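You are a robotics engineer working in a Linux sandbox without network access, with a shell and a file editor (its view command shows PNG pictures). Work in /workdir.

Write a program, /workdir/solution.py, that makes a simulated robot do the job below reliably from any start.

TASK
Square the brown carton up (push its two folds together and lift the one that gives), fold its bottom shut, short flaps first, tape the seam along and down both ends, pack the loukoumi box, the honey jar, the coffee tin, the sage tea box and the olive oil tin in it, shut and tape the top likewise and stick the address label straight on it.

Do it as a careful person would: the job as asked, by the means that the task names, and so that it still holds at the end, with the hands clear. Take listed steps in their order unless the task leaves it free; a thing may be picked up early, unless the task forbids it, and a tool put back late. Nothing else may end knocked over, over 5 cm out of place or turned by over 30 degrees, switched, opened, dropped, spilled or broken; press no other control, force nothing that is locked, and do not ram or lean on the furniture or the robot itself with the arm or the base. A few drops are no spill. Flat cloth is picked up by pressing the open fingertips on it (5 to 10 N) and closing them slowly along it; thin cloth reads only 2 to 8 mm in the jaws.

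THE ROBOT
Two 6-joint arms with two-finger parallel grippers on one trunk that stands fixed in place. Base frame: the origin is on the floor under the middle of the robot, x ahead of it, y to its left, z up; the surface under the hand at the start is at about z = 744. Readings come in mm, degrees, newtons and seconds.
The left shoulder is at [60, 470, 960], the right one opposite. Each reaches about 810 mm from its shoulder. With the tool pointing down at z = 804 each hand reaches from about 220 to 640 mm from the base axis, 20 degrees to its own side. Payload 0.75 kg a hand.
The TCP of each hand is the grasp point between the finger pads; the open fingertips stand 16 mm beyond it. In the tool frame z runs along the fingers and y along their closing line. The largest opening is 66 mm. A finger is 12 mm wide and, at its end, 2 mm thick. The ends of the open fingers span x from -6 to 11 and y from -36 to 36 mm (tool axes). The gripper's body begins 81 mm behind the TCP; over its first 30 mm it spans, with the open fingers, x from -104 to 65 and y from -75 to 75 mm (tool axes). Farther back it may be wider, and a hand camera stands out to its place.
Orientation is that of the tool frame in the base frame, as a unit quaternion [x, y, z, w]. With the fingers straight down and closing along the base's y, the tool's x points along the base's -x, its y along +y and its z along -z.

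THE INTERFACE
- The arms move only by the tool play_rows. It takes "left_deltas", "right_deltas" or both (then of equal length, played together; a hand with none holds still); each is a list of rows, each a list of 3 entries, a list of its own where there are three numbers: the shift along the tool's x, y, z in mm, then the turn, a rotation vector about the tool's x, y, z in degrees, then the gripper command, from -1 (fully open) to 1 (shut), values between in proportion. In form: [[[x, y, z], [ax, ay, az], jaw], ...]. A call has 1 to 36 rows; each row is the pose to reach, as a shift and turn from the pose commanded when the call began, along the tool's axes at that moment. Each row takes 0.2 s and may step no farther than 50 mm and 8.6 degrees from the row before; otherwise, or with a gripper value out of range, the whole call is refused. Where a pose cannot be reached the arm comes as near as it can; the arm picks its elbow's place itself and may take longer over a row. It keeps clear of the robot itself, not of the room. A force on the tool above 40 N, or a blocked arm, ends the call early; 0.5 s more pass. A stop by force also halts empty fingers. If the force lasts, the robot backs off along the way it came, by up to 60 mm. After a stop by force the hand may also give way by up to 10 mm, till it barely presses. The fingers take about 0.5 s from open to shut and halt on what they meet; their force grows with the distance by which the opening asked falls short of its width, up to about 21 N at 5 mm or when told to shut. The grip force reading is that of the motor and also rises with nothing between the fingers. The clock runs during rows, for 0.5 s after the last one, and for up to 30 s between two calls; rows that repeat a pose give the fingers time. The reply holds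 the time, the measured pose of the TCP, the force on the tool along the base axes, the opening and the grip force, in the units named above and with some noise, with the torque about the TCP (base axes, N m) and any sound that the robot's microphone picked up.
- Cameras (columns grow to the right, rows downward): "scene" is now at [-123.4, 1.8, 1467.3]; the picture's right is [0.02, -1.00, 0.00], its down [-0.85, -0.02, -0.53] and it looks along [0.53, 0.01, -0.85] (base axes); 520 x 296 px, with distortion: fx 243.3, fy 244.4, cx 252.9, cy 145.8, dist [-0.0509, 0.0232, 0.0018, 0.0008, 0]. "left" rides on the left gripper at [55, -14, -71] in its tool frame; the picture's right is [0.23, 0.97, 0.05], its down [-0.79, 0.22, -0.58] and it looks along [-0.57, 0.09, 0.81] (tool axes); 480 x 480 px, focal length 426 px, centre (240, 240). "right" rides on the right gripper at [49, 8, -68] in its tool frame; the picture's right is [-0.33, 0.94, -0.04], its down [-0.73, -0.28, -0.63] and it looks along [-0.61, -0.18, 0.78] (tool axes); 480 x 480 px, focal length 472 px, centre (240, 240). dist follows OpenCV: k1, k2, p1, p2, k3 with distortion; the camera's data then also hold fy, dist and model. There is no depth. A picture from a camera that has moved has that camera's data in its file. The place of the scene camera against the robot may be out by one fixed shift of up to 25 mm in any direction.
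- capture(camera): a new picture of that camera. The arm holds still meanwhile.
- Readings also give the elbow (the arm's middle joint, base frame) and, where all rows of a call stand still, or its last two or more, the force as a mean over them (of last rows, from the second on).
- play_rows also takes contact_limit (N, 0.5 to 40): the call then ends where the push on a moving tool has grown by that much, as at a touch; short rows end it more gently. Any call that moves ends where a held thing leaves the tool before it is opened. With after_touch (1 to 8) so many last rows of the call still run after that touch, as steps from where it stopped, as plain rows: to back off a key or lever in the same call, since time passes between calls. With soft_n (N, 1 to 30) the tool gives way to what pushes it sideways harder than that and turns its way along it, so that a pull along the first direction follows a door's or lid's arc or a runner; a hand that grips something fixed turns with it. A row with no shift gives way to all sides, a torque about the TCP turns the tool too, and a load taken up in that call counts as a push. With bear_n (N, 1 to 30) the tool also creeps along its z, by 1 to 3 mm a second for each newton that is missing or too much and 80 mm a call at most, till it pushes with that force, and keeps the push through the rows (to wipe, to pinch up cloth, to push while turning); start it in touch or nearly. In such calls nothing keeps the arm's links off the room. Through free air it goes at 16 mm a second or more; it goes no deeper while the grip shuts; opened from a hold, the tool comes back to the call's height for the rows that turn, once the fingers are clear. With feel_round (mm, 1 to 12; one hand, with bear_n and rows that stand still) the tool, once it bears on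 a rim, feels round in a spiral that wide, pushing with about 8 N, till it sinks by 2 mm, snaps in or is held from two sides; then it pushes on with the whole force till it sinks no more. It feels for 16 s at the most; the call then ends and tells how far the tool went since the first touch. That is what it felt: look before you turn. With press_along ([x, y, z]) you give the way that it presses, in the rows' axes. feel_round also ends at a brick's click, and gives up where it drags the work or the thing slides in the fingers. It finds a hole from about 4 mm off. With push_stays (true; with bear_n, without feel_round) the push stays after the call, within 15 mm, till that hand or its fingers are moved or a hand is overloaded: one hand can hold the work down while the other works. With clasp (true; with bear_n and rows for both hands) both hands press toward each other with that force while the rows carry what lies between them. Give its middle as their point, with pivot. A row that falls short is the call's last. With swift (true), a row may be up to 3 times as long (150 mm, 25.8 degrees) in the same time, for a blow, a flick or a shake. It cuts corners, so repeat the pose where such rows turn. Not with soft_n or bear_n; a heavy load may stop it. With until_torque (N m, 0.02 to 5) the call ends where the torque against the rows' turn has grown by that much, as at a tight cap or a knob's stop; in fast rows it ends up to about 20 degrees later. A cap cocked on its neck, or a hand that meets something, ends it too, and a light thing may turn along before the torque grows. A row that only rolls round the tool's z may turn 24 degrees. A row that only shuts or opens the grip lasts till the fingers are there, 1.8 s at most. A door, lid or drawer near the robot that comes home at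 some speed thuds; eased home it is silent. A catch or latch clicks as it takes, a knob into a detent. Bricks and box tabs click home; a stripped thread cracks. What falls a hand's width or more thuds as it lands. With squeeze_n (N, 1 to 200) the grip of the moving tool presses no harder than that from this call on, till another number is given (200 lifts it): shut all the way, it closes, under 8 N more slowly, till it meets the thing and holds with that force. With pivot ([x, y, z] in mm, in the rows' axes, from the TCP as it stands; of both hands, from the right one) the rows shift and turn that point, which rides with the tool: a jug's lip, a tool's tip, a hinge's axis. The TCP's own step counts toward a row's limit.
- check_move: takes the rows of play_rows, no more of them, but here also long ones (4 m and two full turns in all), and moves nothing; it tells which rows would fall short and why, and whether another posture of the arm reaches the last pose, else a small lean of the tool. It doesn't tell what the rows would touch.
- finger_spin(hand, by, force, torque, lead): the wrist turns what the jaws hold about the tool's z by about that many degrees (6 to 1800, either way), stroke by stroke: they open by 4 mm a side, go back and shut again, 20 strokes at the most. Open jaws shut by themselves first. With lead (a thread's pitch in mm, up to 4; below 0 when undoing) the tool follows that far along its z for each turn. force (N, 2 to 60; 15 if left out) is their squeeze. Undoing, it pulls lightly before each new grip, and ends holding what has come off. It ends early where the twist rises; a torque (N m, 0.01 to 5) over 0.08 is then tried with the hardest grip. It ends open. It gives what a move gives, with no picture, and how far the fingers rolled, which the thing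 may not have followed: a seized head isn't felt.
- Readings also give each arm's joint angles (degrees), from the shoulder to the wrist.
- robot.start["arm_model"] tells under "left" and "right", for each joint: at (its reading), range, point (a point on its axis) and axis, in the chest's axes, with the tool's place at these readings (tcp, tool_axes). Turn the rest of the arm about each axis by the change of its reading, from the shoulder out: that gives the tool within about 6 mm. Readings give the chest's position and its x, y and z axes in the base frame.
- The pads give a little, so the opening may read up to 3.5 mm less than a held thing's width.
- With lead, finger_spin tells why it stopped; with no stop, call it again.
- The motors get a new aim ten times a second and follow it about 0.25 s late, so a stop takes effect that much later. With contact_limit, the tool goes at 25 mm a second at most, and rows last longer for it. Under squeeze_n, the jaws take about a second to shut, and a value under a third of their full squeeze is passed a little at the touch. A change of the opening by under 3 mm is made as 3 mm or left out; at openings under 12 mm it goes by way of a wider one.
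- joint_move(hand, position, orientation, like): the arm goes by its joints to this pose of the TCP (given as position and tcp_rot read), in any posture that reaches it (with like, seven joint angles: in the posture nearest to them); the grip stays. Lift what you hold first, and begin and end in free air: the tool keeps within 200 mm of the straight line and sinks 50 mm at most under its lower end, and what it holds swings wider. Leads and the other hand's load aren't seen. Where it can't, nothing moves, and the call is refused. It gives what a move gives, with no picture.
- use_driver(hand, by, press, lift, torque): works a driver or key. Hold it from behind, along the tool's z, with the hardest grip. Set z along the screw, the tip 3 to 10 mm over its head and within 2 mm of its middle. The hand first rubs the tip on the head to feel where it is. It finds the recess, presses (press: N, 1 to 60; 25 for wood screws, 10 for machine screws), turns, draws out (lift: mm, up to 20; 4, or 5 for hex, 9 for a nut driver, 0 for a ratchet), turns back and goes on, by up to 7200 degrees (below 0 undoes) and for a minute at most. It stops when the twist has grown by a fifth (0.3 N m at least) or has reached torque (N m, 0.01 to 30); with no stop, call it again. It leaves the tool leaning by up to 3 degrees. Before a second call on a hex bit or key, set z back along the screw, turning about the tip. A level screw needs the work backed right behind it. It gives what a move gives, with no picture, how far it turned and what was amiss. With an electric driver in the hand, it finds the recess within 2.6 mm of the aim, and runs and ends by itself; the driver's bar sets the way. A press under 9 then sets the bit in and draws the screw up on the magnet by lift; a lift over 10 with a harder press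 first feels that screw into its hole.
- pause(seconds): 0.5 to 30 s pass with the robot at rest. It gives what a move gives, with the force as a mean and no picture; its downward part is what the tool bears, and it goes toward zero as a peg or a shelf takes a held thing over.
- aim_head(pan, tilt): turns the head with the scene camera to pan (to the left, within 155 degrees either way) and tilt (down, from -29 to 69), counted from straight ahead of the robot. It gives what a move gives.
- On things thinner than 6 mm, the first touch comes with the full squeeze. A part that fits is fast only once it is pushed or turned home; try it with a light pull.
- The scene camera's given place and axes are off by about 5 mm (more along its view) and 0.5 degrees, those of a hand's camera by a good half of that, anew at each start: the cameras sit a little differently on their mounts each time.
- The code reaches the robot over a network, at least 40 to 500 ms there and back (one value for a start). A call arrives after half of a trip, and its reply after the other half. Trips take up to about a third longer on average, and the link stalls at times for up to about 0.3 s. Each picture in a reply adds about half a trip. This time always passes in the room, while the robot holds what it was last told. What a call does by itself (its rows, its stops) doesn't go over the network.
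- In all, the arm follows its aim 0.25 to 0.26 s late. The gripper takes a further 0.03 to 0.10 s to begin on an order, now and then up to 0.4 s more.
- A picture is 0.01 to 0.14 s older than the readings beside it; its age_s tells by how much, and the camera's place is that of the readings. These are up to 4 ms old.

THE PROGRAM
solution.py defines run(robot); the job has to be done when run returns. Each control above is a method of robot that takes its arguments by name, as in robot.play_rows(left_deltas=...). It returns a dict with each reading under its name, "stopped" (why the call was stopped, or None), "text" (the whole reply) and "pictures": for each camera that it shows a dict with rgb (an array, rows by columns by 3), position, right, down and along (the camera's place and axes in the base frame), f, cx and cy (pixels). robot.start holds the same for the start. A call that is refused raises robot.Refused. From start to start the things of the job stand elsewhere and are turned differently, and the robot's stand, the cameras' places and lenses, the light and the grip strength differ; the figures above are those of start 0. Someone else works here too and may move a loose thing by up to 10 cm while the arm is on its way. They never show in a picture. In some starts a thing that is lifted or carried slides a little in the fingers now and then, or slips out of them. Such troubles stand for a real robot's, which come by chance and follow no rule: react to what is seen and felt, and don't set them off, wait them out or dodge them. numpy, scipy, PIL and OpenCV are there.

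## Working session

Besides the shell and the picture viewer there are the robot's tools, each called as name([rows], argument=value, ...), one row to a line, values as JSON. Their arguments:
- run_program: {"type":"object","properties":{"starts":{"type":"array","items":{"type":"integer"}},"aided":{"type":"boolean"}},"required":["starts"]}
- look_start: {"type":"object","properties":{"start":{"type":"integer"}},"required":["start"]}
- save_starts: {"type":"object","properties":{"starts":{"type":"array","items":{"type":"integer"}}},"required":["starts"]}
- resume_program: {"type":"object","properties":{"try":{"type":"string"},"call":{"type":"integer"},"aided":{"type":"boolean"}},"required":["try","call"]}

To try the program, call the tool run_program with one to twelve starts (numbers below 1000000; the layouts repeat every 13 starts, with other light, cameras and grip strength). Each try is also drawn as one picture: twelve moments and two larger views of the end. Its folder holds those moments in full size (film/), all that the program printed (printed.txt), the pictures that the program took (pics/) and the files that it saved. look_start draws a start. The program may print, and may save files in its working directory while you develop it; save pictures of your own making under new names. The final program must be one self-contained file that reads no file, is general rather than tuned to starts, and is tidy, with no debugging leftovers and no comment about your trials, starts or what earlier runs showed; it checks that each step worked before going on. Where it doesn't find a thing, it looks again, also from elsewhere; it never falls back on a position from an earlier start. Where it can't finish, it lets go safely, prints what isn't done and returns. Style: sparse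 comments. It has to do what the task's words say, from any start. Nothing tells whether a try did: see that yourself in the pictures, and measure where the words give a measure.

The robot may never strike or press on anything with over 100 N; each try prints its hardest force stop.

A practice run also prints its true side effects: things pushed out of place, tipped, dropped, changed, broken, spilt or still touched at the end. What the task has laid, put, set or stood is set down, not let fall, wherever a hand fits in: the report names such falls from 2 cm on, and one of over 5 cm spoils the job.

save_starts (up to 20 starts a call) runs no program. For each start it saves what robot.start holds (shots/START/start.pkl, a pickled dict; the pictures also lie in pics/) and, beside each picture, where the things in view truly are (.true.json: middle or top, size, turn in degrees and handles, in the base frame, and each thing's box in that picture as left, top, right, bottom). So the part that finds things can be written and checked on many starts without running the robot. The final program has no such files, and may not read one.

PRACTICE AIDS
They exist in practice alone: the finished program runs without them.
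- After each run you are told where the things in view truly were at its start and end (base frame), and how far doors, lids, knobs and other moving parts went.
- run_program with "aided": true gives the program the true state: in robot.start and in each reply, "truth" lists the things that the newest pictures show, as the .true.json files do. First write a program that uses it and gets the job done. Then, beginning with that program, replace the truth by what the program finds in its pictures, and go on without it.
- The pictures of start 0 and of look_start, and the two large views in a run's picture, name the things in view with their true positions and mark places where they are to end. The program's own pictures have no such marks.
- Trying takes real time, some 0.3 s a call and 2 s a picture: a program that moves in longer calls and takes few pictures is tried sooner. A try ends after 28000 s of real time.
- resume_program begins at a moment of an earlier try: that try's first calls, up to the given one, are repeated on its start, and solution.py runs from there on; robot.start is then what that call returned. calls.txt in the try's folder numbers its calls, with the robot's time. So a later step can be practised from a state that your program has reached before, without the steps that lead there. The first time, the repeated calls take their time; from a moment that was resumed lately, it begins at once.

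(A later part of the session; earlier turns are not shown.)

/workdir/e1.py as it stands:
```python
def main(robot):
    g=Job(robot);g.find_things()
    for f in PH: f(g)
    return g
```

```bash
cd /workdir && cat src/sight.py
```

```text
# ---------------------------------------------------------------- looking

# Postures from which the hands see the table with their joints spread widely.
SURVEY = {"left": [(-11, -29, 129, 15, 68, -82), (2, 7, 119, 52, 76, -38), (-6, 1, 123, -103, -26, -7),
                   (37, 40, 75, -88, -20, -14), (57, -41, 154, -65, 44, -9), (44, 5, 96, -39, 48, -19),
                   (53, 0, 93, -41, 81, -78), (49, 7, 119, 8, -20, -158), (69, 53, 45, -49, 97, -160),
                   (74, 40, 69, -91, 80, -22), (64, 32, 73, -10, 58, 75), (15, 1, 93, 44, 82, 77)],
          "right": [(-41, 10, 128, 45, 94, -19), (3, -6, 115, -26, 56, -117), (30, 34, 55, 7, 65, -114),
                    (69, 51, 48, -64, 101, -157), (52, -8, 97, -40, 86, -74), (48, 7, 134, -62, 80, 30),
                    (37, 6, 89, 9, 50, 66), (29, -4, 142, -82, -48, 158), (-15, 1, 130, 78, 48, 135),
                    (8, -10, 102, 46, 82, 78), (-31, -1, 118, 61, 67, 33), (-18, 12, 103, 74, 87, 3)]}


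def clear_of_arms(view, arms):
    """The pixels that the robot and what it holds do not cover."""
    mask = np.zeros(view.free.shape, np.uint8)
    for arm in arms:
        centres, radii, _ = arm_balls(arm, arm.true_q, arm.width)
        depth = (centres - view.p) @ view.R[:, 2]
        sizes = (radii + (5 if view.hand == arm.name else 13)) * view.focal[0] / np.maximum(depth, 1)
        for u, size in zip(view.project(centres)[depth > radii + 8], sizes[depth > radii + 8]):
            cv2.circle(mask, tuple(u.round().astype(int).tolist()), int(size) + 1, 1, -1)
    if not view.hand:
        cv2.fillPoly(mask, [view.project([(x, y * side, 830) for x, side in ((155, 1), (-20, -1))
                                          for y in range(-700, 701, 100)]).round().astype(np.int32)], 1)
    return mask == 0


def lid_ahead(thing, views):
    """Of a toppled jar or tin, the lid is the less red end."""
    if not thing.toppled:
        return thing
    ends = thing.p + (grid((0.43, -0.35), (-0.15, 0, 0.15), [0.48]) * thing.size) @ turn_z(thing.yaw).T
    red = sum(pick(v.free, v.project(ends)).min() * pick(v.tones[..., 0], v.project(ends)) for v in views)
    return thing.at(thing.p, thing.yaw + 180 * (red[:3].sum() > red[3:].sum()))


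class Sight(Planner):
    def __init__(self, robot):
        super().__init__(robot)
        self.cameras = self.carton = self.gun = self.label = None
        self.tints, self.things, self.moved, self.clutter = {}, {}, set(), np.zeros((0, 2))
        self.sights, self.guesses = [], []

    def look(self, arm=None):
        view = super().look(arm)
        if self.cameras:
            self.cameras.place([view])
            balance(view, *self.tints[view.hand])
        view.free = clear_of_arms(view, self.arms)
        return view

    def tour(self):
        self.table = 744.0
        self.room = {"low": [Box((500, 0, 770), np.eye(3), (900, 2400, 160))],
                     "far": [Box((850, 0, 880), np.eye(3), (420, 2400, 270))]}
        for arm in self.arms:
            self.park(arm, jaw=OPEN)
        self.call("aim_head", pan=-9, tilt=50)
        views = []
        for arm in self.arms:
            for q in SURVEY[arm.name]:
                self.travel(arm, vec(*q))
                views.append(self.look(arm))
            self.park(arm)
        return views + [self.look()]

    def survey(self):
        views = self.tour()
        found = adjust(views[:-1], feature_tracks(views[:-1]))
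        expect(found, "the hand cameras show too little to calibrate the arms")
        self.cameras = Cameras(*found)
        self.cameras.place(views)
        self.take_stock(views)
        for arm in self.arms:
            arm.trim = self.cameras.x[self.cameras.columns(arm.name)]
            self.jump(arm, arm.aim.p, arm.aim.R, arm.solve(arm.aim.p, arm.aim.R, arm.aim_q))

    def take_stock(self, views):
        """Finds the table's colour and all things, and trues the cameras on them."""
        middle = grid(range(330, 720, 8), range(-620, 380, 8), [self.table])
        self.tints = {hand: table_tint([v for v in views if v.hand == hand], middle) for hand in (*SIDE, None)}
        for v in views:
            balance(v, *self.tints[v.hand])
        flat = find(carton_model(Carton((400, -150, self.table + BOARD), turn_z(-90), 2.7), 0.1, height=10), views[::2],
                    range(-160, 200, 20), range(-140, 160, 20), range(-40, 41, 8), reaches=(35, 25, 18, 12, 8, 5))
        fit([flat], views, (30, 20, 12, 8), self.cameras)
        expect(flat.match > 0.3, "the carton is not to be seen")
        self.table = flat.carton(flat.x).p[2] - BOARD
        models, missing = [], THINGS
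        for _ in range(2):
            rest = without(views, flat.shape(flat.x))
            found = {name: self.search(name, rest) for name in missing}
            models += [m for m in found.values() if m.match > 0.35]
            missing = [name for name, m in found.items() if m not in models]
            if found:
                fit([flat, *models], views, (8, 5, 4, 3), self.cameras)
        self.carton = flat.carton(flat.x)
        self.table = self.carton.p[2] - BOARD
        leaflet = find(leaflet_model(self.table), rest, range(560, 1060, 20), range(-500, 200, 20), range(-24, 25, 12),
                       reaches=(80, 60, 45, 30, 18, 12, 8))
        R = turn_z(leaflet.x[2]) @ turn_y(29)
        self.room = {"leaflet": [Box(vec(*leaflet.x[:2], self.table) + R @ vec(60, 0, 151), R, (140, 450, 320))]}
        for m in models:
            self.note(m.thing(m.x))
        self.map_table(views)
        return flat, leaflet, models  # DEV

    def search(self, name, views, fallen=False):
        """Looks for a thing wherever such a thing may be; with fallen, also for it lying on its side."""
        def model(size, toppled=False):
            thing = Thing(name, (0, 0, self.table + (75.5 if name == LABEL else size[2] / 2)), 0, size, toppled)
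            return thing_model(thing, 0.001 if name in self.things else 0.06)

        size = {GUN: (307, 125, 58), LABEL: (76, 114, 0.2)}.get(name) or GOODS[name][0]
        a, b, h = size = self.things[name].upright().size if name in self.things else size
        if name == GUN:
            return find(model(size), views, range(230, 780, 16), range(-780, -330, 16),
                        turns=range(-84, 109, 12), spins=range(-60, 61, 20))
        if name == LABEL:
            return find(model(size), views, range(350, 800, 10), range(-120, 400, 10), range(-135, -44, 15))
        area = views, range(200, 800, 8), range(-260, 520, 8)
        found = [find(model(size), *area, spins=range(0, 180, 180 if a == b else 30))]
        if fallen and found[0].match < 0.75:
            found += [find(model(side, h > a), *area, spins=range(0, 180, 30))
                      for side in ({(h, a, b), (h, b, a)} if h > a else [(a, h, b)])]
        return max(found, key=lambda m: m.match + 0.08 * (m is found[0]))

    def note(self, thing):
        R = turn_z(thing.yaw)
        self.things[thing.name], self.room[thing.name] = thing, [thing.box()]
        if thing.name == GUN:
            self.room[GUN] = [Box(thing.p + R @ vec(*at, 0), R, size) for at, size in GUN_BLOCKS]
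        if thing.name == LABEL:
            self.room["feeder"] = [Box(thing.p + R @ vec(0, 25.5, -38.5), R, (120, 118, 74))]
        return thing

    def map_table(self, views):
        """Notes the places at which there is no table, or something unknown on it."""
        xs, ys = range(100, 1000, 10), range(-1000, 800, 10)
        places = grid(xs, ys, [self.table])
        seen = np.array([pick(v.free, v.project(places)) * (1 if v.hand else 2) for v in views])
        blue = np.array([pick(painted(v, ("table",)), v.project(places)) for v in views])
        bare = ((seen * blue).sum(0) > 0.4 * seen.sum(0) + 0.1).reshape(len(xs), -1).astype(np.uint8)
        _, parts, stats, _ = cv2.connectedComponentsWithStats(cv2.morphologyEx(bare, cv2.MORPH_OPEN, np.ones((4, 4))))
        large = 1 + np.flatnonzero(stats[1:, 4] > 0.25 * stats[1:, 4].max())
        top = cv2.fillConvexPoly(0 * bare, cv2.convexHull(cv2.findNonZero(np.isin(parts, large).astype(np.uint8))), 1)
        known = (distance(places, self.obstacles() + self.carton.boxes()) < 60).reshape(bare.shape)
        strange = cv2.morphologyEx(((bare == 0) & ~known).astype(np.uint8), cv2.MORPH_OPEN, np.ones((3, 3)))
        self.clutter = places[((top == 0) | (strange > 0)).ravel(), :2]

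    def table_at(self, p):
        return np.linalg.norm(self.clutter - p[:2], axis=1).min() - 5

    def room_at(self, p):
        return min(self.table_at(p), distance(p, self.obstacles()))

    def glance(self, target, radius):
        """Pictures from the head and from each hand that faces the target."""
        views = [self.look()]
        for arm in self.arms:
            to = (target - arm.p) @ arm.R - arm.mount[0]
            if unit(to) @ arm.mount[1][:, 2] > cosd(24 + np.degrees(np.arctan2(radius, norm(to)))):
                views.append(self.look(arm))
        return views

    def others(self, name=None):
        """The shapes of what stands on the table, but for one thing."""
        models = [thing_model(thing) for key, thing in self.things.items() if key != name and key in self.room]
        return [part for m in models for part in m.shape(m.x)]

    def see_carton(self, opening=1.5):
        c = self.carton
        flaps = [0.1 if angle > 89.5 or c.opening < 10 else 0.6 + abs(angle) / 12 for angle in c.head]
        model, views = carton_model(c, opening, flaps), without(self.glance(c.middle, 110), self.others())
        best = copy(model)
        fit([best], views, (26, 20, 14, 10, 7, 5, 3))
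        if best.match < 0.6:
            span = range(-140, 141, 14)
            best = max(best, find(model, views, span, span, range(-30, 31, 10)), key=lambda m: m.match)
        expect(best.match > 0.45, "the carton is not as expected")
        self.carton, self.sights, self.guesses = best.carton(best.x), views, []
        return self.carton

    def carton_states(self):
        """The states that the carton may be in once it is let go."""
        states = [c for c in (self.carton, *self.guesses) if c]
        for c in states[:1]:
            if not c.lying:
                states += [c.folded(*flaps) for flaps in ((0, 50, 0), (0, 86, 52), (52, 86, 52))]
            elif c.stand > 100:
                states += [c.but(opening=2.7), c.but(opening=33), c.but({(LEFT, HEAD): 36}, 81)]
        return states

    def find_carton(self):
        """After a mishap: which of the states that the carton may be in it is in, and where."""
        found = []
        at = vec(*self.carton.middle[:2], self.table + 60)
        boxes = [Box((450, -170, self.table), np.eye(3), (440, 500, 540))]
        hands = [self.look(self.face(arm, at + vec(-70, 250 * arm.side, 330), at, boxes)) for arm in self.arms]
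        for arm in self.arms:
            self.park(arm, boxes)
        views, span = without([self.look(), *hands], self.others()), range(-140, 141, 14)
        for c in self.carton_states():
            flaps = [0.1 if c.opening < 10 or min(c.head) > 89.5 else 8] * 4
            model = find(carton_model(c, 0.1 + 4 * (c.opening > 10), flaps), views, span, span, range(-40, 41, 10))
            found.append((model.match, model.carton(model.x)))
        match, carton = max(found, key=lambda f: f[0])
        expect(match > 0.45, "the carton is not as expected")
        self.carton, self.guesses = carton, []

    def check_carton(self):
        """Makes sure that nobody has moved the carton, and keeps track of the other things."""
        c, view = self.carton, self.look()
        model = carton_model(c, 0.5, [0.1 + abs(angle) / 20 for angle in c.head])
        fit([model], without([view], self.others()), (20, 14, 10, 7, 5))
        self.debug("still", 100 * model.match, model.tries, model.x[:3])  # DEV
        expect(model.match > 0.3 and norm(model.x[:3] * [1, 1, 2]) < 10 or model.tries < 40, "the carton has moved")
        views = without([view], carton_parts(c))
        for name in self.things.keys() & self.room.keys():
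            old = thing_model(self.things[name])
            fit([old], views, (6, 5))
            if old.match < 0.3 and old.tries > 14:
                new = self.search(name, without(views, self.others(name)))
                if new.match > 0.5 and new.hits > old.hits + 16 and 12 < norm(new.x[:2] - old.mean[:2]) < 130:
                    self.debug("lost", name, 100 * new.match, new.x[:3], self.things[name].p)  # DEV
                    self.moved.add(self.note(new.thing(new.x)).name)

    def contrast(self, patch, around, weights):
        """How much a patch of the carton (in its axes) stood out in the latest pictures."""
        c, found = self.carton, [0]
        for v in self.sights:
            pixels = [v.project(c.middle + points @ c.R.T) for points in (patch, around)]
            normal = c.R @ (np.sign(patch[0]) * (np.ptp(patch, axis=0) == 0))
            seen = [pick(v.tones @ weights, u)[pick(v.free, u) > 0.99] for u in pixels]
            facing = unit(v.p - c.middle - c.R @ patch[0]) @ normal > 0.25
            if facing and all(len(s) > 0.4 * len(u) for s, u in zip(seen, pixels)):
                found.append(np.median(seen[0]) - np.median(seen[1]))
        return max(found)

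    def see_thing(self, name):
        """Where the thing is now; if it has been moved, the hands have a closer look."""
        if name in self.things.keys() - self.moved and self.in_place(name, [self.look()]):
            return self.note(self.things[name])
        self.moved.discard(name)
        return self.seek(name)

    def in_place(self, name, views, slack=8, least=14):
        """False only where the pictures show that it is not."""
        model = thing_model(self.things[name])
        model.spread[:3] = 8
        fit([model], without(views, carton_parts(self.carton)), (12, 8, 5))
        return model.match > 0.35 and norm((model.x - model.mean)[:2]) < slack or model.tries < least

    def check_thing(self, name):
        if not self.in_place(name, self.glance(self.things[name].p, 30), 10, 24):
            self.moved.add(self.note(self.things[name]).name)
            raise Trouble(f"the {name} has moved")

    def seek(self, name):
        boxes, views = self.carton.boxes() + [Box((500, 0, self.table), np.eye(3), (900, 2000, 160))], []
        self.room.pop(name, None)
        for arm in self.arms:
            self.park(arm, self.carton.boxes(), OPEN)
        views.append(self.look())
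        for sight in ([], [(400, 250), (600, 200)], [(400, -100), (600, -100), (450, -550)]):
            for x, y in sight:
                at = vec(x, y, self.table)
                views.append(self.look(self.face(self.left if y > 0 else self.right, at + vec(-90, 0, 380), at, boxes)))
            model = self.search(name, without(views, carton_parts(self.carton) + self.others(name)), True)
            if model.match > 0.25:
                at = model.thing(model.x).p
                arm = self.left if at[1] > 0 else self.right
                for side in (-40, 40):
                    eye = at + 130 * turn_z(heading(shoulder(arm.name) - at) + side)[:, 0] + 240 * Z
                    views.append(self.look(self.face(arm, eye, at, boxes)))
                self.park(arm, boxes)
                model = self.search(name, without(views, carton_parts(self.carton)), True)
                if model.match > 0.4:
                    return self.note(lid_ahead(model.thing(model.x), views))
        raise Trouble(f"the {name} is not to be seen")

    def confirm(self, arm, thing, slack=12):
        """By how much the thing lies off its noted place, as the hand above it sees it."""
        model = thing_model(thing)
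        model.spread[:3] = 6
        views = [self.look(arm), self.look()] if thing.name == GUN else [self.look(arm)]
        fit([model], without(views, carton_parts(self.carton)), (14, 10, 6, 4, 3))
        seen = self.things[thing.name] = model.thing(model.x)
        if model.match < 0.15 and model.tries > 15 or max(norm(seen.p - thing.p), abs(seen.yaw - thing.yaw)) > slack:
            self.moved.add(self.note(seen).name)
            raise Trouble(f"the {thing.name} has moved")
        return seen.p - thing.p

    def see_gun(self):
        """How the gun hangs in the jaws, but for its droop, which goes when the roller bears."""
        arm = self.right

        def shape(x):
            p, R = hanging(*x)
            p, R = arm.p + arm.R @ p, arm.R @ R
            return gun_parts(p, R) + [p + GUN_PLATE @ R.T]

        model, arm.held = Model(shape, USUAL_HANG, [3, 5, 5, 1], "orange", "red"), []
        model.covered, views = True, [self.look(), self.look(arm)]
        views[1].free = clear_of_arms(views[1], [arm])
        fit([model], views, (26, 20, 14, 10, 7, 5, 3, 2))
        self.hang_gun(*hanging(*model.x[:3]))
        expect(model.match > 0.15 and 15 < arm.width < 30, "the tape gun is not in the hand as expected")

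    def hang_gun(self, p, R):
        self.gun, self.right.held = (p, R), [(*(p + R @ ball[:3]), ball[3]) for ball in GUN_BALLS]
```

```bash
cd /workdir && ls runs/126_start209/pics/*.png | sed 's/.*\///' | awk -F_ '$1>150 && $1<215' | tr '\n' ' '; cat runs/126_start209/pics/$(ls runs/126_start209/pics | grep right.json | sed -n 20p); cat mont.py; sed -n 1,400p src/fit.py | grep -n -i "gun\|HANDLE\|ROLLER\|NOSE\|hanging"; grep -n -i "gun\|HANDLE\|ROLLER\|NOSE\|hanging" src/carton.py
```

```text
160_scene.png 161_left.png 162_right.png 164_scene.png 170_scene.png 171_left.png 172_right.png 175_scene.png 177_scene.png 178_left.png 179_scene.png 181_right.png 182_scene.png 188_scene.png 189_right.png 191_scene.png 193_scene.png 194_left.png 196_scene.png 197_right.png {"position": [484.1, -269.0, 1109.1], "right": [-0.9765, 0.215, -0.0146], "down": [0.1328, 0.6541, 0.7447], "along": [0.1697, 0.7252, -0.6673], "f": 418.6, "cx": 240.0, "cy": 240.0, "age_s": 0.02}import sys,cv2,numpy as np
def mont(files,out,cols,scale=1.0,crop=None,label=True):
    ims=[]
    for f in files:
        im=cv2.imread(f) if isinstance(f,str) else f
        if crop: im=im[crop[1]:crop[3],crop[0]:crop[2]]
        im=cv2.resize(im,None,fx=scale,fy=scale,interpolation=cv2.INTER_CUBIC if scale>1 else cv2.INTER_AREA)
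        if label and isinstance(f,str): cv2.putText(im,f[-28:],(2,12),0,0.4,(0,255,255),1)
        ims.append(im)
    h=max(i.shape[0] for i in ims);w=max(i.shape[1] for i in ims)
    rows=(len(ims)+cols-1)//cols
    o=np.zeros((rows*h,cols*w,3),np.uint8)
    for k,i in enumerate(ims): o[k//cols*h:k//cols*h+i.shape[0],k%cols*w:k%cols*w+i.shape[1]]=i
    cv2.imwrite(out,o)
if __name__=='__main__':
    mont(sys.argv[4:],sys.argv[1],int(sys.argv[2]),float(sys.argv[3]))
248:GUN, LABEL = "red tape gun", "address label"
249:THINGS = (GUN, LABEL, *GOODS)
250:# In the gun's own axes: toward the nose, toward the roll's side and up, from the table under its middle.
251:HANDLE, ROLLER, NOSE = vec(-92, -16.5, 29), vec(138, -52, 29), vec(151, -52, 0)
252:GUN_PLATE = vec(*[(*at, z) for at in ((-37, -35), (-37, 22), (62, 20), (147, -47), (142, -60)) for z in (0, 4)])
253:GUN_BLOCKS = [((35, 5), (112, 120, 58)), ((115, -40), (80, 55, 58)), ((-88, -16.5), (134, 26, 34))]
254:GUN_BALLS = [(138, -52, 15, 14), (138, -52, 43, 14), (35, 8.5, 29, 56), (95, -30, 29, 30), (-40, -16.5, 29, 18)]
259:def gun_parts(p, R):
264:def hanging(across, along, swing, droop=0):
265:    """The gun's origin and axes in those of the tool that holds it."""
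267:    return vec(across, 0, along) - R @ HANDLE, R
281:        if t.name == GUN:
282:            return gun_parts(t.p - 29 * Z, turn_z(t.yaw))
288:    paints = {GUN: ("orange", "red"), LABEL: ("white", "glare")}.get(thing.name) or GOODS[thing.name][1:]
```

```bash
cd /workdir && cat src/fit.py
```

```text
# ---------------------------------------------------------------- fitting shapes to pictures

# Log red/green, log blue/green and log brightness, counted from a usual table's: means, then spreads.
PAINTS = {"table": (0, 0, -.1, .045, .05, .3), "brown": (.38, -.55, 0, .075, .14, .5),
          "orange": (.62, -.95, .1, .09, .26, .5), "red": (1.1, -.15, -.2, .24, .2, .6),
          "pink": (.5, -.03, .3, .12, .075, .5), "gold": (.23, -.55, .4, .06, .2, .3),
          "yellow": (.27, -1.3, .3, .08, .2, .5), "green": (-.3, -.5, -.6, .15, .2, .6),
          "white": (.11, -.11, .55, .045, .06, .2), "glare": (.03, -.1, .68, .05, .09, .1),
          "maroon": (.65, -.05, -.9, .16, .11, .3), "steel": (.13, -.11, .2, .035, .075, .22)}


def tones(rgb):
    r, g, b = np.moveaxis(np.log(cv2.GaussianBlur(rgb.astype(np.float32), (0, 0), 0.6) + 25), 2, 0)
    return np.dstack([r - g, b - g, np.maximum(np.maximum(r, g), b)])


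def table_tint(views, places):
    """The table's tones, and by how much they are unusual beside those of white things."""
    every = [tones(v.rgb) * v.free[..., None] for v in views]
    seen = np.vstack([pick(t, v.project(places)) for t, v in zip(every, views)])
    seen = seen[seen[:, 2] > 4.3]
    cool = seen[:, 1] - seen[:, 0]
    table = np.median(seen[cool > np.percentile(cool, 80) - 0.12], 0)
    seen = np.vstack([t[v.rgb.max(2) < 250] for t, v in zip(every, views)])
    pale = seen[(np.abs(seen[:, :2] - (0.03, -0.06)) < 0.15).all(1)] - table
    white = pale[(pale[:, 2] > 0.1) & (pale[:, 0] - pale[:, 1] > 0.12)]
    unusual = vec(0.15, -0.18, 0) - np.median(white, 0) if len(white) > 500 else np.zeros(3)
    return table, np.float32(unusual * (0.7, 0.6, 0))


def balance(view, table, unusual):
    view.tones, view.table = tones(view.rgb) - table + unusual, unusual


def painted(view, paints):
    """For each pixel, how likely it has one of these paints."""
    def unlike(paint):
        mean, spread = np.float32(PAINTS[paint]).reshape(2, 3)
        off = view.tones - mean - (paint == "table") * view.table
        lost = cut * np.maximum(np.minimum(-off[..., 0], 0.35 - off[..., 2]), 0)
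        return (((off + lost[..., None] * np.float32([1, 0, 1])) / spread) ** 2).sum(2)

    if paints not in view.maps:
        cut = view.rgb[..., 0] > 249    # over-exposed red is truly brighter
        rival = 10 if "table" in paints else np.minimum(unlike("table"), 10)
        view.maps[paints] = 0.5 + 0.5 * np.tanh((rival - np.min([unlike(p) for p in paints], 0)) / 4)
        view.maps[paints][(view.rgb.min(2) > 249) & ("glare" in paints)] = 1
    return view.maps[paints]


def pick(image, pixels):
    """The image's values at an array of pixels; zero outside."""
    flat = np.clip(pixels, -9, 9999).reshape(-1, 1, 2).astype(np.float32)
    parts = [cv2.remap(image.astype(np.float32, copy=False), flat[k:k + 30000], None, cv2.INTER_LINEAR)
             for k in range(0, len(flat), 30000)]
    return np.concatenate(parts).reshape(*pixels.shape[:-1], *image.shape[2:])


def corners(p, R, size, sides=4):
    """The corners of a box or, with more sides, of a cylinder."""
    a = (np.arange(2 * sides) + 0.5) * 360 / sides
    ring = np.column_stack([cosd(a), sind(a)]) * (2 ** 0.5 if sides == 4 else 1.01)
    return p + (np.column_stack([ring, np.repeat([-1, 1], sides)]) * np.asarray(size) / 2) @ R.T


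class Model:
    """shape(x) gives the corners of convex parts; x is expected within spread of its first value."""

    covered = False    # whether the last part is unpainted and in front of the others

    def __init__(self, shape, x, spread, *paints):
        self.shape, self.paints, self.spread = shape, paints, vec(*spread)
        self.x, self.mean = vec(*x), vec(*x)
        self.hits = self.tries = 0

    @property
    def match(self):
        return self.hits / (self.tries + 3)

    def points(self, x):
        return np.vstack(self.shape(x))


def outline(view, parts, covered=False):
    """Places on the outline, as weights of the corners, and their outward normals."""
    mask, first, spans, pixels = np.zeros(view.free.shape, np.uint8), 0, [], view.project(np.vstack(parts))
    for part in parts:
        u = pixels[first:first + len(part)]
        if ((part - view.p) @ view.R[:, 2]).min() > 25:
            cover = covered and part is parts[-1]
            hull = cv2.convexHull(u.astype(np.float32), clockwise=cover, returnPoints=False)[:, 0]
            cv2.fillConvexPoly(mask, u[hull].round().astype(np.int32), 1 - cover)
            ends = np.r_[0, np.cumsum(np.linalg.norm(u[np.roll(hull, -1)] - u[hull], axis=1))]
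            at = np.interp(np.arange(1, ends[-1], 6 if view.hand else 1.5), ends, np.arange(len(ends)))
            k = at.astype(int)
            spans += zip(first + hull[k], first + np.roll(hull, -1)[k], at - k)
        first += len(part)
    if not spans:
        return np.zeros((0, first)), np.zeros((0, 2))
    i, j, t = map(np.array, zip(*spans))
    way = pixels[j] - pixels[i]
    at, normal = pixels[i] + t[:, None] * way, way[:, ::-1] * [1, -1] / np.linalg.norm(way, axis=1, keepdims=True)
    outside, inside = pick(mask, at + 2 * normal), pick(mask, at - 2 * normal)
    ok = (outside < 0.2) & (inside >= 0.8 * covered) & (pick(view.free, at) > 0.99)
    every = np.eye(first)
    return every[i[ok]] * (1 - t[ok, None]) + every[j[ok]] * t[ok, None], normal[ok]


def edges(view, model, reach):
    """Where the paint ends, within reach (mm) of the outline: corner weights, normals, pixels, places tried."""
    parts = model.shape(model.x)
    weights, normal = outline(view, parts, model.covered)
    if not len(normal):
        return weights, normal, normal, 0
    points = np.vstack(parts)
    at = weights @ view.project(points)
    n = int(np.clip(reach * view.focal[0] / norm(points.mean(0) - view.p), 2, 60)) + 4
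    steps, rows = np.arange(-n, n + 1.0), np.arange(len(at))
    line = at[:, None] + steps[:, None] * normal[:, None]
    paint, free = pick(painted(view, model.paints), line), pick(view.free, line)
    drop = cv2.filter2D(paint, -1, np.float32([[1, 1, 1, 0, -1, -1, -1]]) / 3) * cv2.erode(free, np.ones((1, 7)))
    run = np.cumsum((paint - 0.35) * free, 1)
    beyond = (np.maximum.accumulate(run[:, ::-1], 1)[:, ::-1] - run) / n
    best = 4 + (drop * (1 - 0.4 * (steps / n) ** 2) - 2 * beyond)[:, 4:-4].argmax(1)
    near = pick(view.rgb, line[rows[:, None], best[:, None] + np.arange(-4, 5)])
    slope = np.maximum(np.einsum("nkc,nc->nk", near[:, :-2] - near[:, 2:], near[:, 1] - near[:, -2]), 0)
    peak = 1 + slope[:, 1:-1].argmax(1)
    a, b, c = (slope[rows, peak + k] for k in (-1, 0, 1))
    offset = steps[best] + peak - 3 + np.clip((c - a) / np.maximum(4 * b - 2 * a - 2 * c, 1), -1, 1)
    ok = (drop - beyond)[rows, best] > 0.42
    return weights[ok], normal[ok], (at + offset[:, None] * normal)[ok], len(at)


def fit(models, views, reaches=(14, 10, 7, 5, 3, 3), cameras=None):
    """Fits the models' outlines; cameras, if given, is refined along with them."""
    sizes = np.cumsum([0] + [len(m.x) for m in models])
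    own = sizes[-1]
    for reach in reaches:
        H = np.diag(np.r_[np.concatenate([m.spread ** -2 for m in models]), np.zeros(len(cameras.x) if cameras else 0)])
        g = np.r_[np.concatenate([(m.x - m.mean) / m.spread ** 2 for m in models]), np.zeros(len(H) - own)]
        if cameras:
            H[own:, own:], g[own:] = cameras.sure, cameras.sure @ (cameras.x - cameras.mean)
        nudged = [cameras.nudged(v) if cameras else ([], []) for v in views]
        for m, first in zip(models, sizes):
            points = m.points(m.x)
            moved = np.array([m.points(m.x + 0.01 * e) for e in np.eye(len(m.x))])
            m.hits = m.tries = 0
            for v, (columns, others) in zip(views, nudged):
                weights, normal, seen, tries = edges(v, m, reach)
                u = v.project(points)
                r = ((weights @ u - seen) * normal).sum(1)
                rates = np.array([*v.project(moved.reshape(-1, 3)).reshape(len(m.x), -1, 2),
                                  *[o.project(points) for o in others]]) - u
                J = 100 * ((weights @ rates) * normal).sum(2)
                zoom = v.focal[0] / np.linalg.norm(weights @ points - v.p, axis=1)
                trust = (0.5 if v.hand else 2) / (1 if cameras else 1 + zoom ** 3)
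                w = trust / (1 + (r / (0.5 + 0.25 * reach * zoom)) ** 2)
                k = np.r_[first:first + len(m.x), own + np.array(columns, int)]
                H[np.ix_(k, k)] += (J * w) @ J.T
                g[k] += (J * w) @ r
                m.hits, m.tries = m.hits + (np.abs(r) < 0.7 + 1.5 * zoom).sum(), m.tries + tries
        step = -np.linalg.solve(H, g)
        for m, first in zip(models, sizes):
            m.x = m.x + step[first:first + len(m.x)]
        if cameras:
            cameras.x = cameras.x + step[own:]
            cameras.place(views)


def likely_places(model, views, xs, ys, turns):
    """Values of x, which begins with place and yaw, at which the model has more of its paint than around."""
    shifts, shares = grid(xs, ys), []
    for turn in turns:
        parts = model.shape(model.x + turn * (np.arange(len(model.x)) == 2))
        inner = np.vstack([p.mean(0) + k * (p[::1 + len(p) // 9] - p.mean(0)) for p in parts
                           for k in ((0.7,) if np.ptp(p, axis=0).max() < 350 else (0.3, 0.6, 0.8, 0.93))])
        places = (np.column_stack([shifts, np.zeros(len(shifts))])[:, None] + inner).reshape(-1, 3)
        yes, count = 0, 0.5 * len(inner)
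        for v in views:
            u = v.project(places).reshape(len(shifts), -1, 2)
            yes = yes + pick(v.free * painted(v, model.paints), u).sum(1) * (1 if v.hand else 2)
            count = count + pick(0.3 + 0.7 * v.free, u).sum(1) * (1 if v.hand else 2)
        shares.append(yes / count)
    share = np.max(shares, 0).reshape(len(xs), -1).astype(np.float32)
    span = int(1.5 * np.ptp(inner[:, :2], axis=0).max() / (xs[1] - xs[0])) | 1
    merit = (share - 0.7 * cv2.morphologyEx(share, cv2.MORPH_OPEN, np.ones((span, span)))).ravel()
    while merit.max() > 0.05:
        k = merit.argmax()
        merit[np.linalg.norm(shifts - shifts[k], axis=1) < 35] = 0
        yield model.x + np.r_[shifts[k], turns[np.argmax(shares, 0)[k]], np.zeros(len(model.x) - 3)]


def find(model, views, xs, ys, turns=(0,), spins=(0,), reaches=(26, 20, 14, 10, 7, 5, 3)):
    """Fits the model at the likeliest places, in each of the spins, till its outline is there."""
    best = copy(model)
    for _, x in zip(range(8), likely_places(model, views, xs, ys, turns)):
        for spin in spins:
            m = copy(model)
            m.x = m.mean = x + spin * (np.arange(len(x)) == 2)
            fit([m], views, reaches)
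            best = max(best, m, key=lambda k: k.match - 0.002 * norm((k.x - k.mean) / k.spread) ** 2)
        if best.match > 0.55:
            break
    return best


def without(views, parts):
    """The views with these convex parts blanked out."""
    views = [copy(v) for v in views]
    for v in views:
        mask = np.zeros(v.free.shape, np.uint8)
        for part in parts:
            if ((part - v.p) @ v.R[:, 2]).min() > 10:
                cv2.fillConvexPoly(mask, cv2.convexHull(v.project(part).round().astype(np.int32)), 1)
        v.free = v.free & (cv2.dilate(mask, np.ones((3, 3))) == 0)
    return views


class Cameras:
    """Both arms' trims, then the scene camera's shift and turn."""

    def __init__(self, trims, covariance):
        self.x = self.mean = np.r_[trims.ravel(), np.zeros(6)]
        self.sure = np.diag(np.r_[np.tile(SPREAD, 2), [15.0] * 3, [0.5] * 3] ** -2)
        self.sure[:-6, :-6] = 0.7 * self.sure[:-6, :-6] + 0.3 * np.linalg.inv(covariance)

    def columns(self, hand):
        n = len(SPREAD)
        return np.arange(*{"left": (0, n), "right": (n, 2 * n), None: (2 * n, 2 * n + 6)}[hand])

    def place(self, views):
        for v in views:
            v.place(self.x[self.columns(v.hand)])

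    def nudged(self, view):
        k = self.columns(view.hand)
        return k, [copy(view).place(self.x[k] + 0.01 * e) for e in np.eye(len(k))]


# Usual size and paints.
GOODS = {"loukoumi box": ((100, 52, 33), "pink"),
         "honey jar": ((53, 53, 64), "gold", "orange"),
         "coffee tin": ((55, 55, 72), "red", "maroon", "steel", "white", "glare"),
         "sage tea box": ((62, 42, 70), "yellow"),
         "olive oil tin": ((52, 34, 72), "green")}
GUN, LABEL = "red tape gun", "address label"
THINGS = (GUN, LABEL, *GOODS)
# In the gun's own axes: toward the nose, toward the roll's side and up, from the table under its middle.
HANDLE, ROLLER, NOSE = vec(-92, -16.5, 29), vec(138, -52, 29), vec(151, -52, 0)
GUN_PLATE = vec(*[(*at, z) for at in ((-37, -35), (-37, 22), (62, 20), (147, -47), (142, -60)) for z in (0, 4)])
GUN_BLOCKS = [((35, 5), (112, 120, 58)), ((115, -40), (80, 55, 58)), ((-88, -16.5), (134, 26, 34))]
GUN_BALLS = [(138, -52, 15, 14), (138, -52, 43, 14), (35, 8.5, 29, 56), (95, -30, 29, 30), (-40, -16.5, 29, 18)]
USUAL_HANG = (-5, 2, 4, 0)
FRINGE = 1.7    # by which things are larger than their paint


def gun_parts(p, R):
    return [corners(p + R @ vec(35, 8.5, 29), R, (108, 108, 48), 24),
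            corners(p + R @ vec(-90, -16.5, 29), R, (125, 20, 27))]


def hanging(across, along, swing, droop=0):
    """The gun's origin and axes in those of the tool that holds it."""
    R = expm(vec(droop, swing, 0)) @ np.column_stack([Z, Y, -X])
    return vec(across, 0, along) - R @ HANDLE, R


def thing_model(thing, slack=0.001):
    """Also has thing(x); slack is the share by which the size may differ."""
    def moved(x):
        size = x[[3, 3 if thing.round else 4, 5]]
        if thing.name not in GOODS:
            return thing.at((*x[:2], thing.p[2] + x[5] - thing.size[2]), x[2])
        return Thing(thing.name, (*x[:2], thing.p[2] + (x[5] - thing.size[2]) / 2), 0 if thing.round else x[2], size,
                     thing.toppled)

    def shape(x):
        t = moved(x)
        if t.name == GUN:
            return gun_parts(t.p - 29 * Z, turn_z(t.yaw))
        if t.toppled and t.name in CYLINDERS:
            return [corners(t.p, turn_z(t.yaw) @ turn_y(90), t.size[::-1] - FRINGE, 20)]
        return [corners(t.p, turn_z(t.yaw), t.size - FRINGE * (t.name in GOODS), 20 if t.round else 4)]

    spread = slack * (thing.size if thing.name in GOODS else np.full(3, 60))
    paints = {GUN: ("orange", "red"), LABEL: ("white", "glare")}.get(thing.name) or GOODS[thing.name][1:]
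    model = Model(shape, [*thing.p[:2], thing.yaw, *thing.size], [30, 30, 30, *spread], *paints)
    model.thing = moved
    return model


def leaflet_model(table):
    def shape(x):
        R = turn_z(x[2]) @ turn_y(29)
        return [corners(vec(*x[:2], table) + 151 * R[:, 2], R, (2, 420, 302))]

    return Model(shape, [0, 0, 0], [40, 40, 20], "white")


def carton_parts(c):
    return [corners(b.p, b.R, 2 * b.half) for b in c.boxes()]


def carton_model(c, opening, flaps=(0.1,) * 4, height=0.02):
    """Also has carton(x); opening and flaps are how far these may differ from c."""
    def carton(x):
        k = c.but({(wall, HEAD): x[5 + wall] for wall in range(4)}, x[4])
        return k.moved(k.middle + x[[0, 1, 3]], turn_z(x[2]))

    model = Model(lambda x: carton_parts(carton(x)), [0, 0, 0, 0, c.opening, *c.head],
                  [30, 30, 15, height, opening, *flaps], "brown")
    model.carton = carton
    return model
```

```bash
cd /workdir && P=runs/126_start209/pics; ls $P/*.png | sed 's/.*\///' | awk -F_ '$1>196 && $1<240' | tr '\n' ' '; python3 mont.py v/a.png 3 0.9 $P/189_right.png $P/197_right.png $(ls $P/*_right.png | awk -F'[/_]' '$5>197' | head -1) $P/188_scene.png $P/196_scene.png $(ls $P/*_scene.png | awk -F'[/_]' '$5>197' | head -1)
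```

```text
197_right.png 216_scene.png 217_right.png 228_left.png 230_right.png 234_scene.png 235_scene.png 236_scene.png 238_right.png 
```

View /workdir/v/a.png

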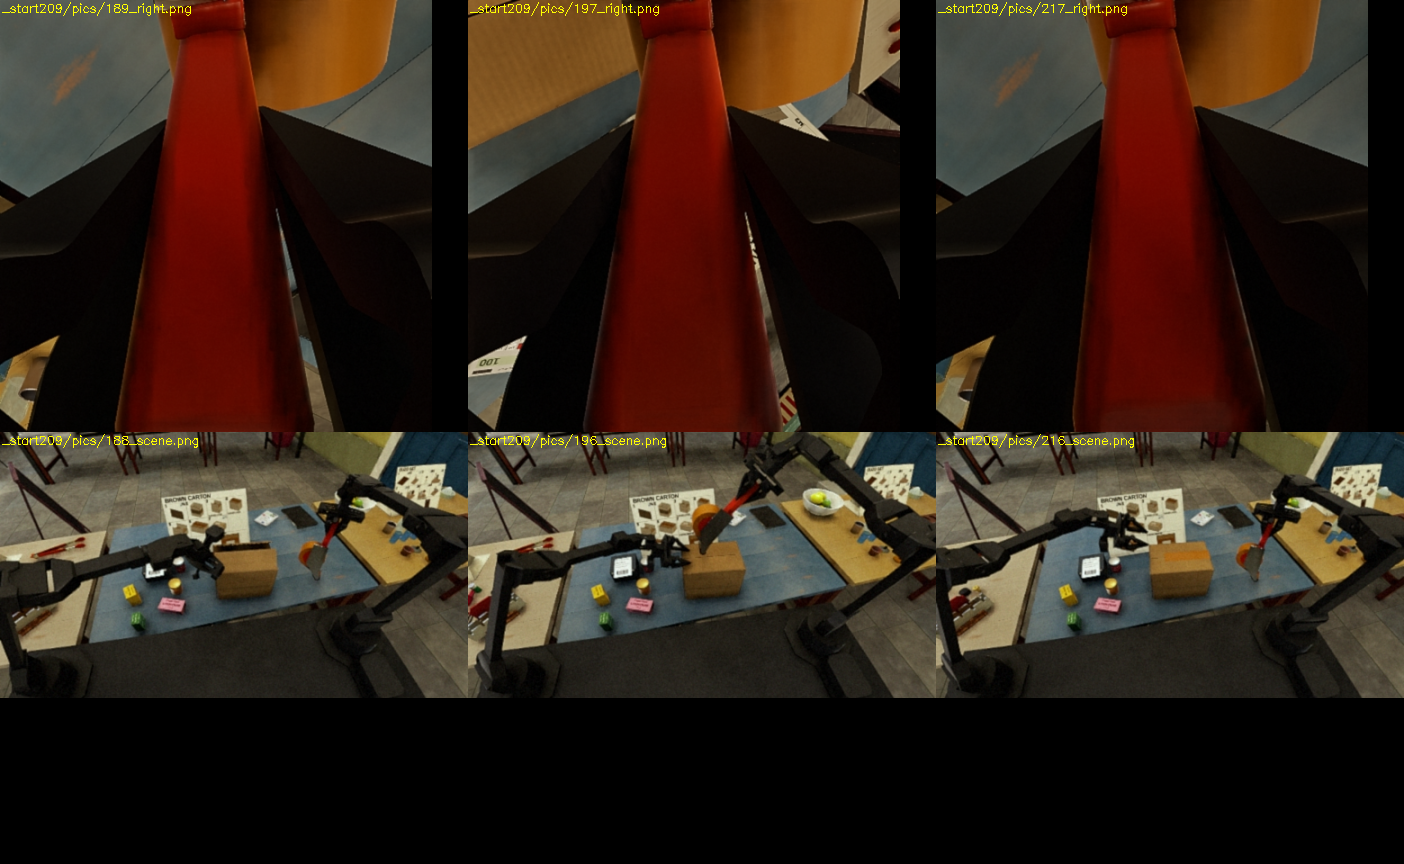

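```bash
cd /workdir && cat ph.py lg sm lr; ./mk e1.py
```

```text
PH=list(STEPS.values())[1:]+[Job.let_go]
#!/bin/bash
cd /workdir; d=$(python3 -c "from sheet import rundir;print(rundir('${1:-last}'))"); sed -E 's/\. /  /g; s/\.\]/]/g; s/ +/ /g; s/\[ /[/g' $d/log.txt
#!/bin/bash
# short summary of all starts of a run
for d in /workdir/runs/$1_start*; do s=${d##*start}; echo "--- $s (layout $((s%13)))"; /workdir/lg $1:$s | grep -e TROUBLE -e FAIL -e '== .* end' -e 'thud' -e 'dbg lost' -e '== .* seek' -e 'dbg label' | cut -c1-${2:-140} | uniq | head -${3:-14}; done
#!/bin/bash
# lr RUN FROM TO : compact log of a call range
/workdir/lg $1 | awk -v a=$2 -v b=$3 '{n=($1=="==")?$2:$1; if (n ~ /^[0-9]+$/) c=n+0} c>=a && c<=b' | grep -v -e ' pic ' -e PRINT | sed -E "s/ q \[[^]]*\]/${Q:+&}/; s/( e \[[^]]*\]) \[[^]]*\]/\1/; s/ \(the readings.*//; s/the force on the tool passed its limit//" | cut -c1-${4:-150}
```

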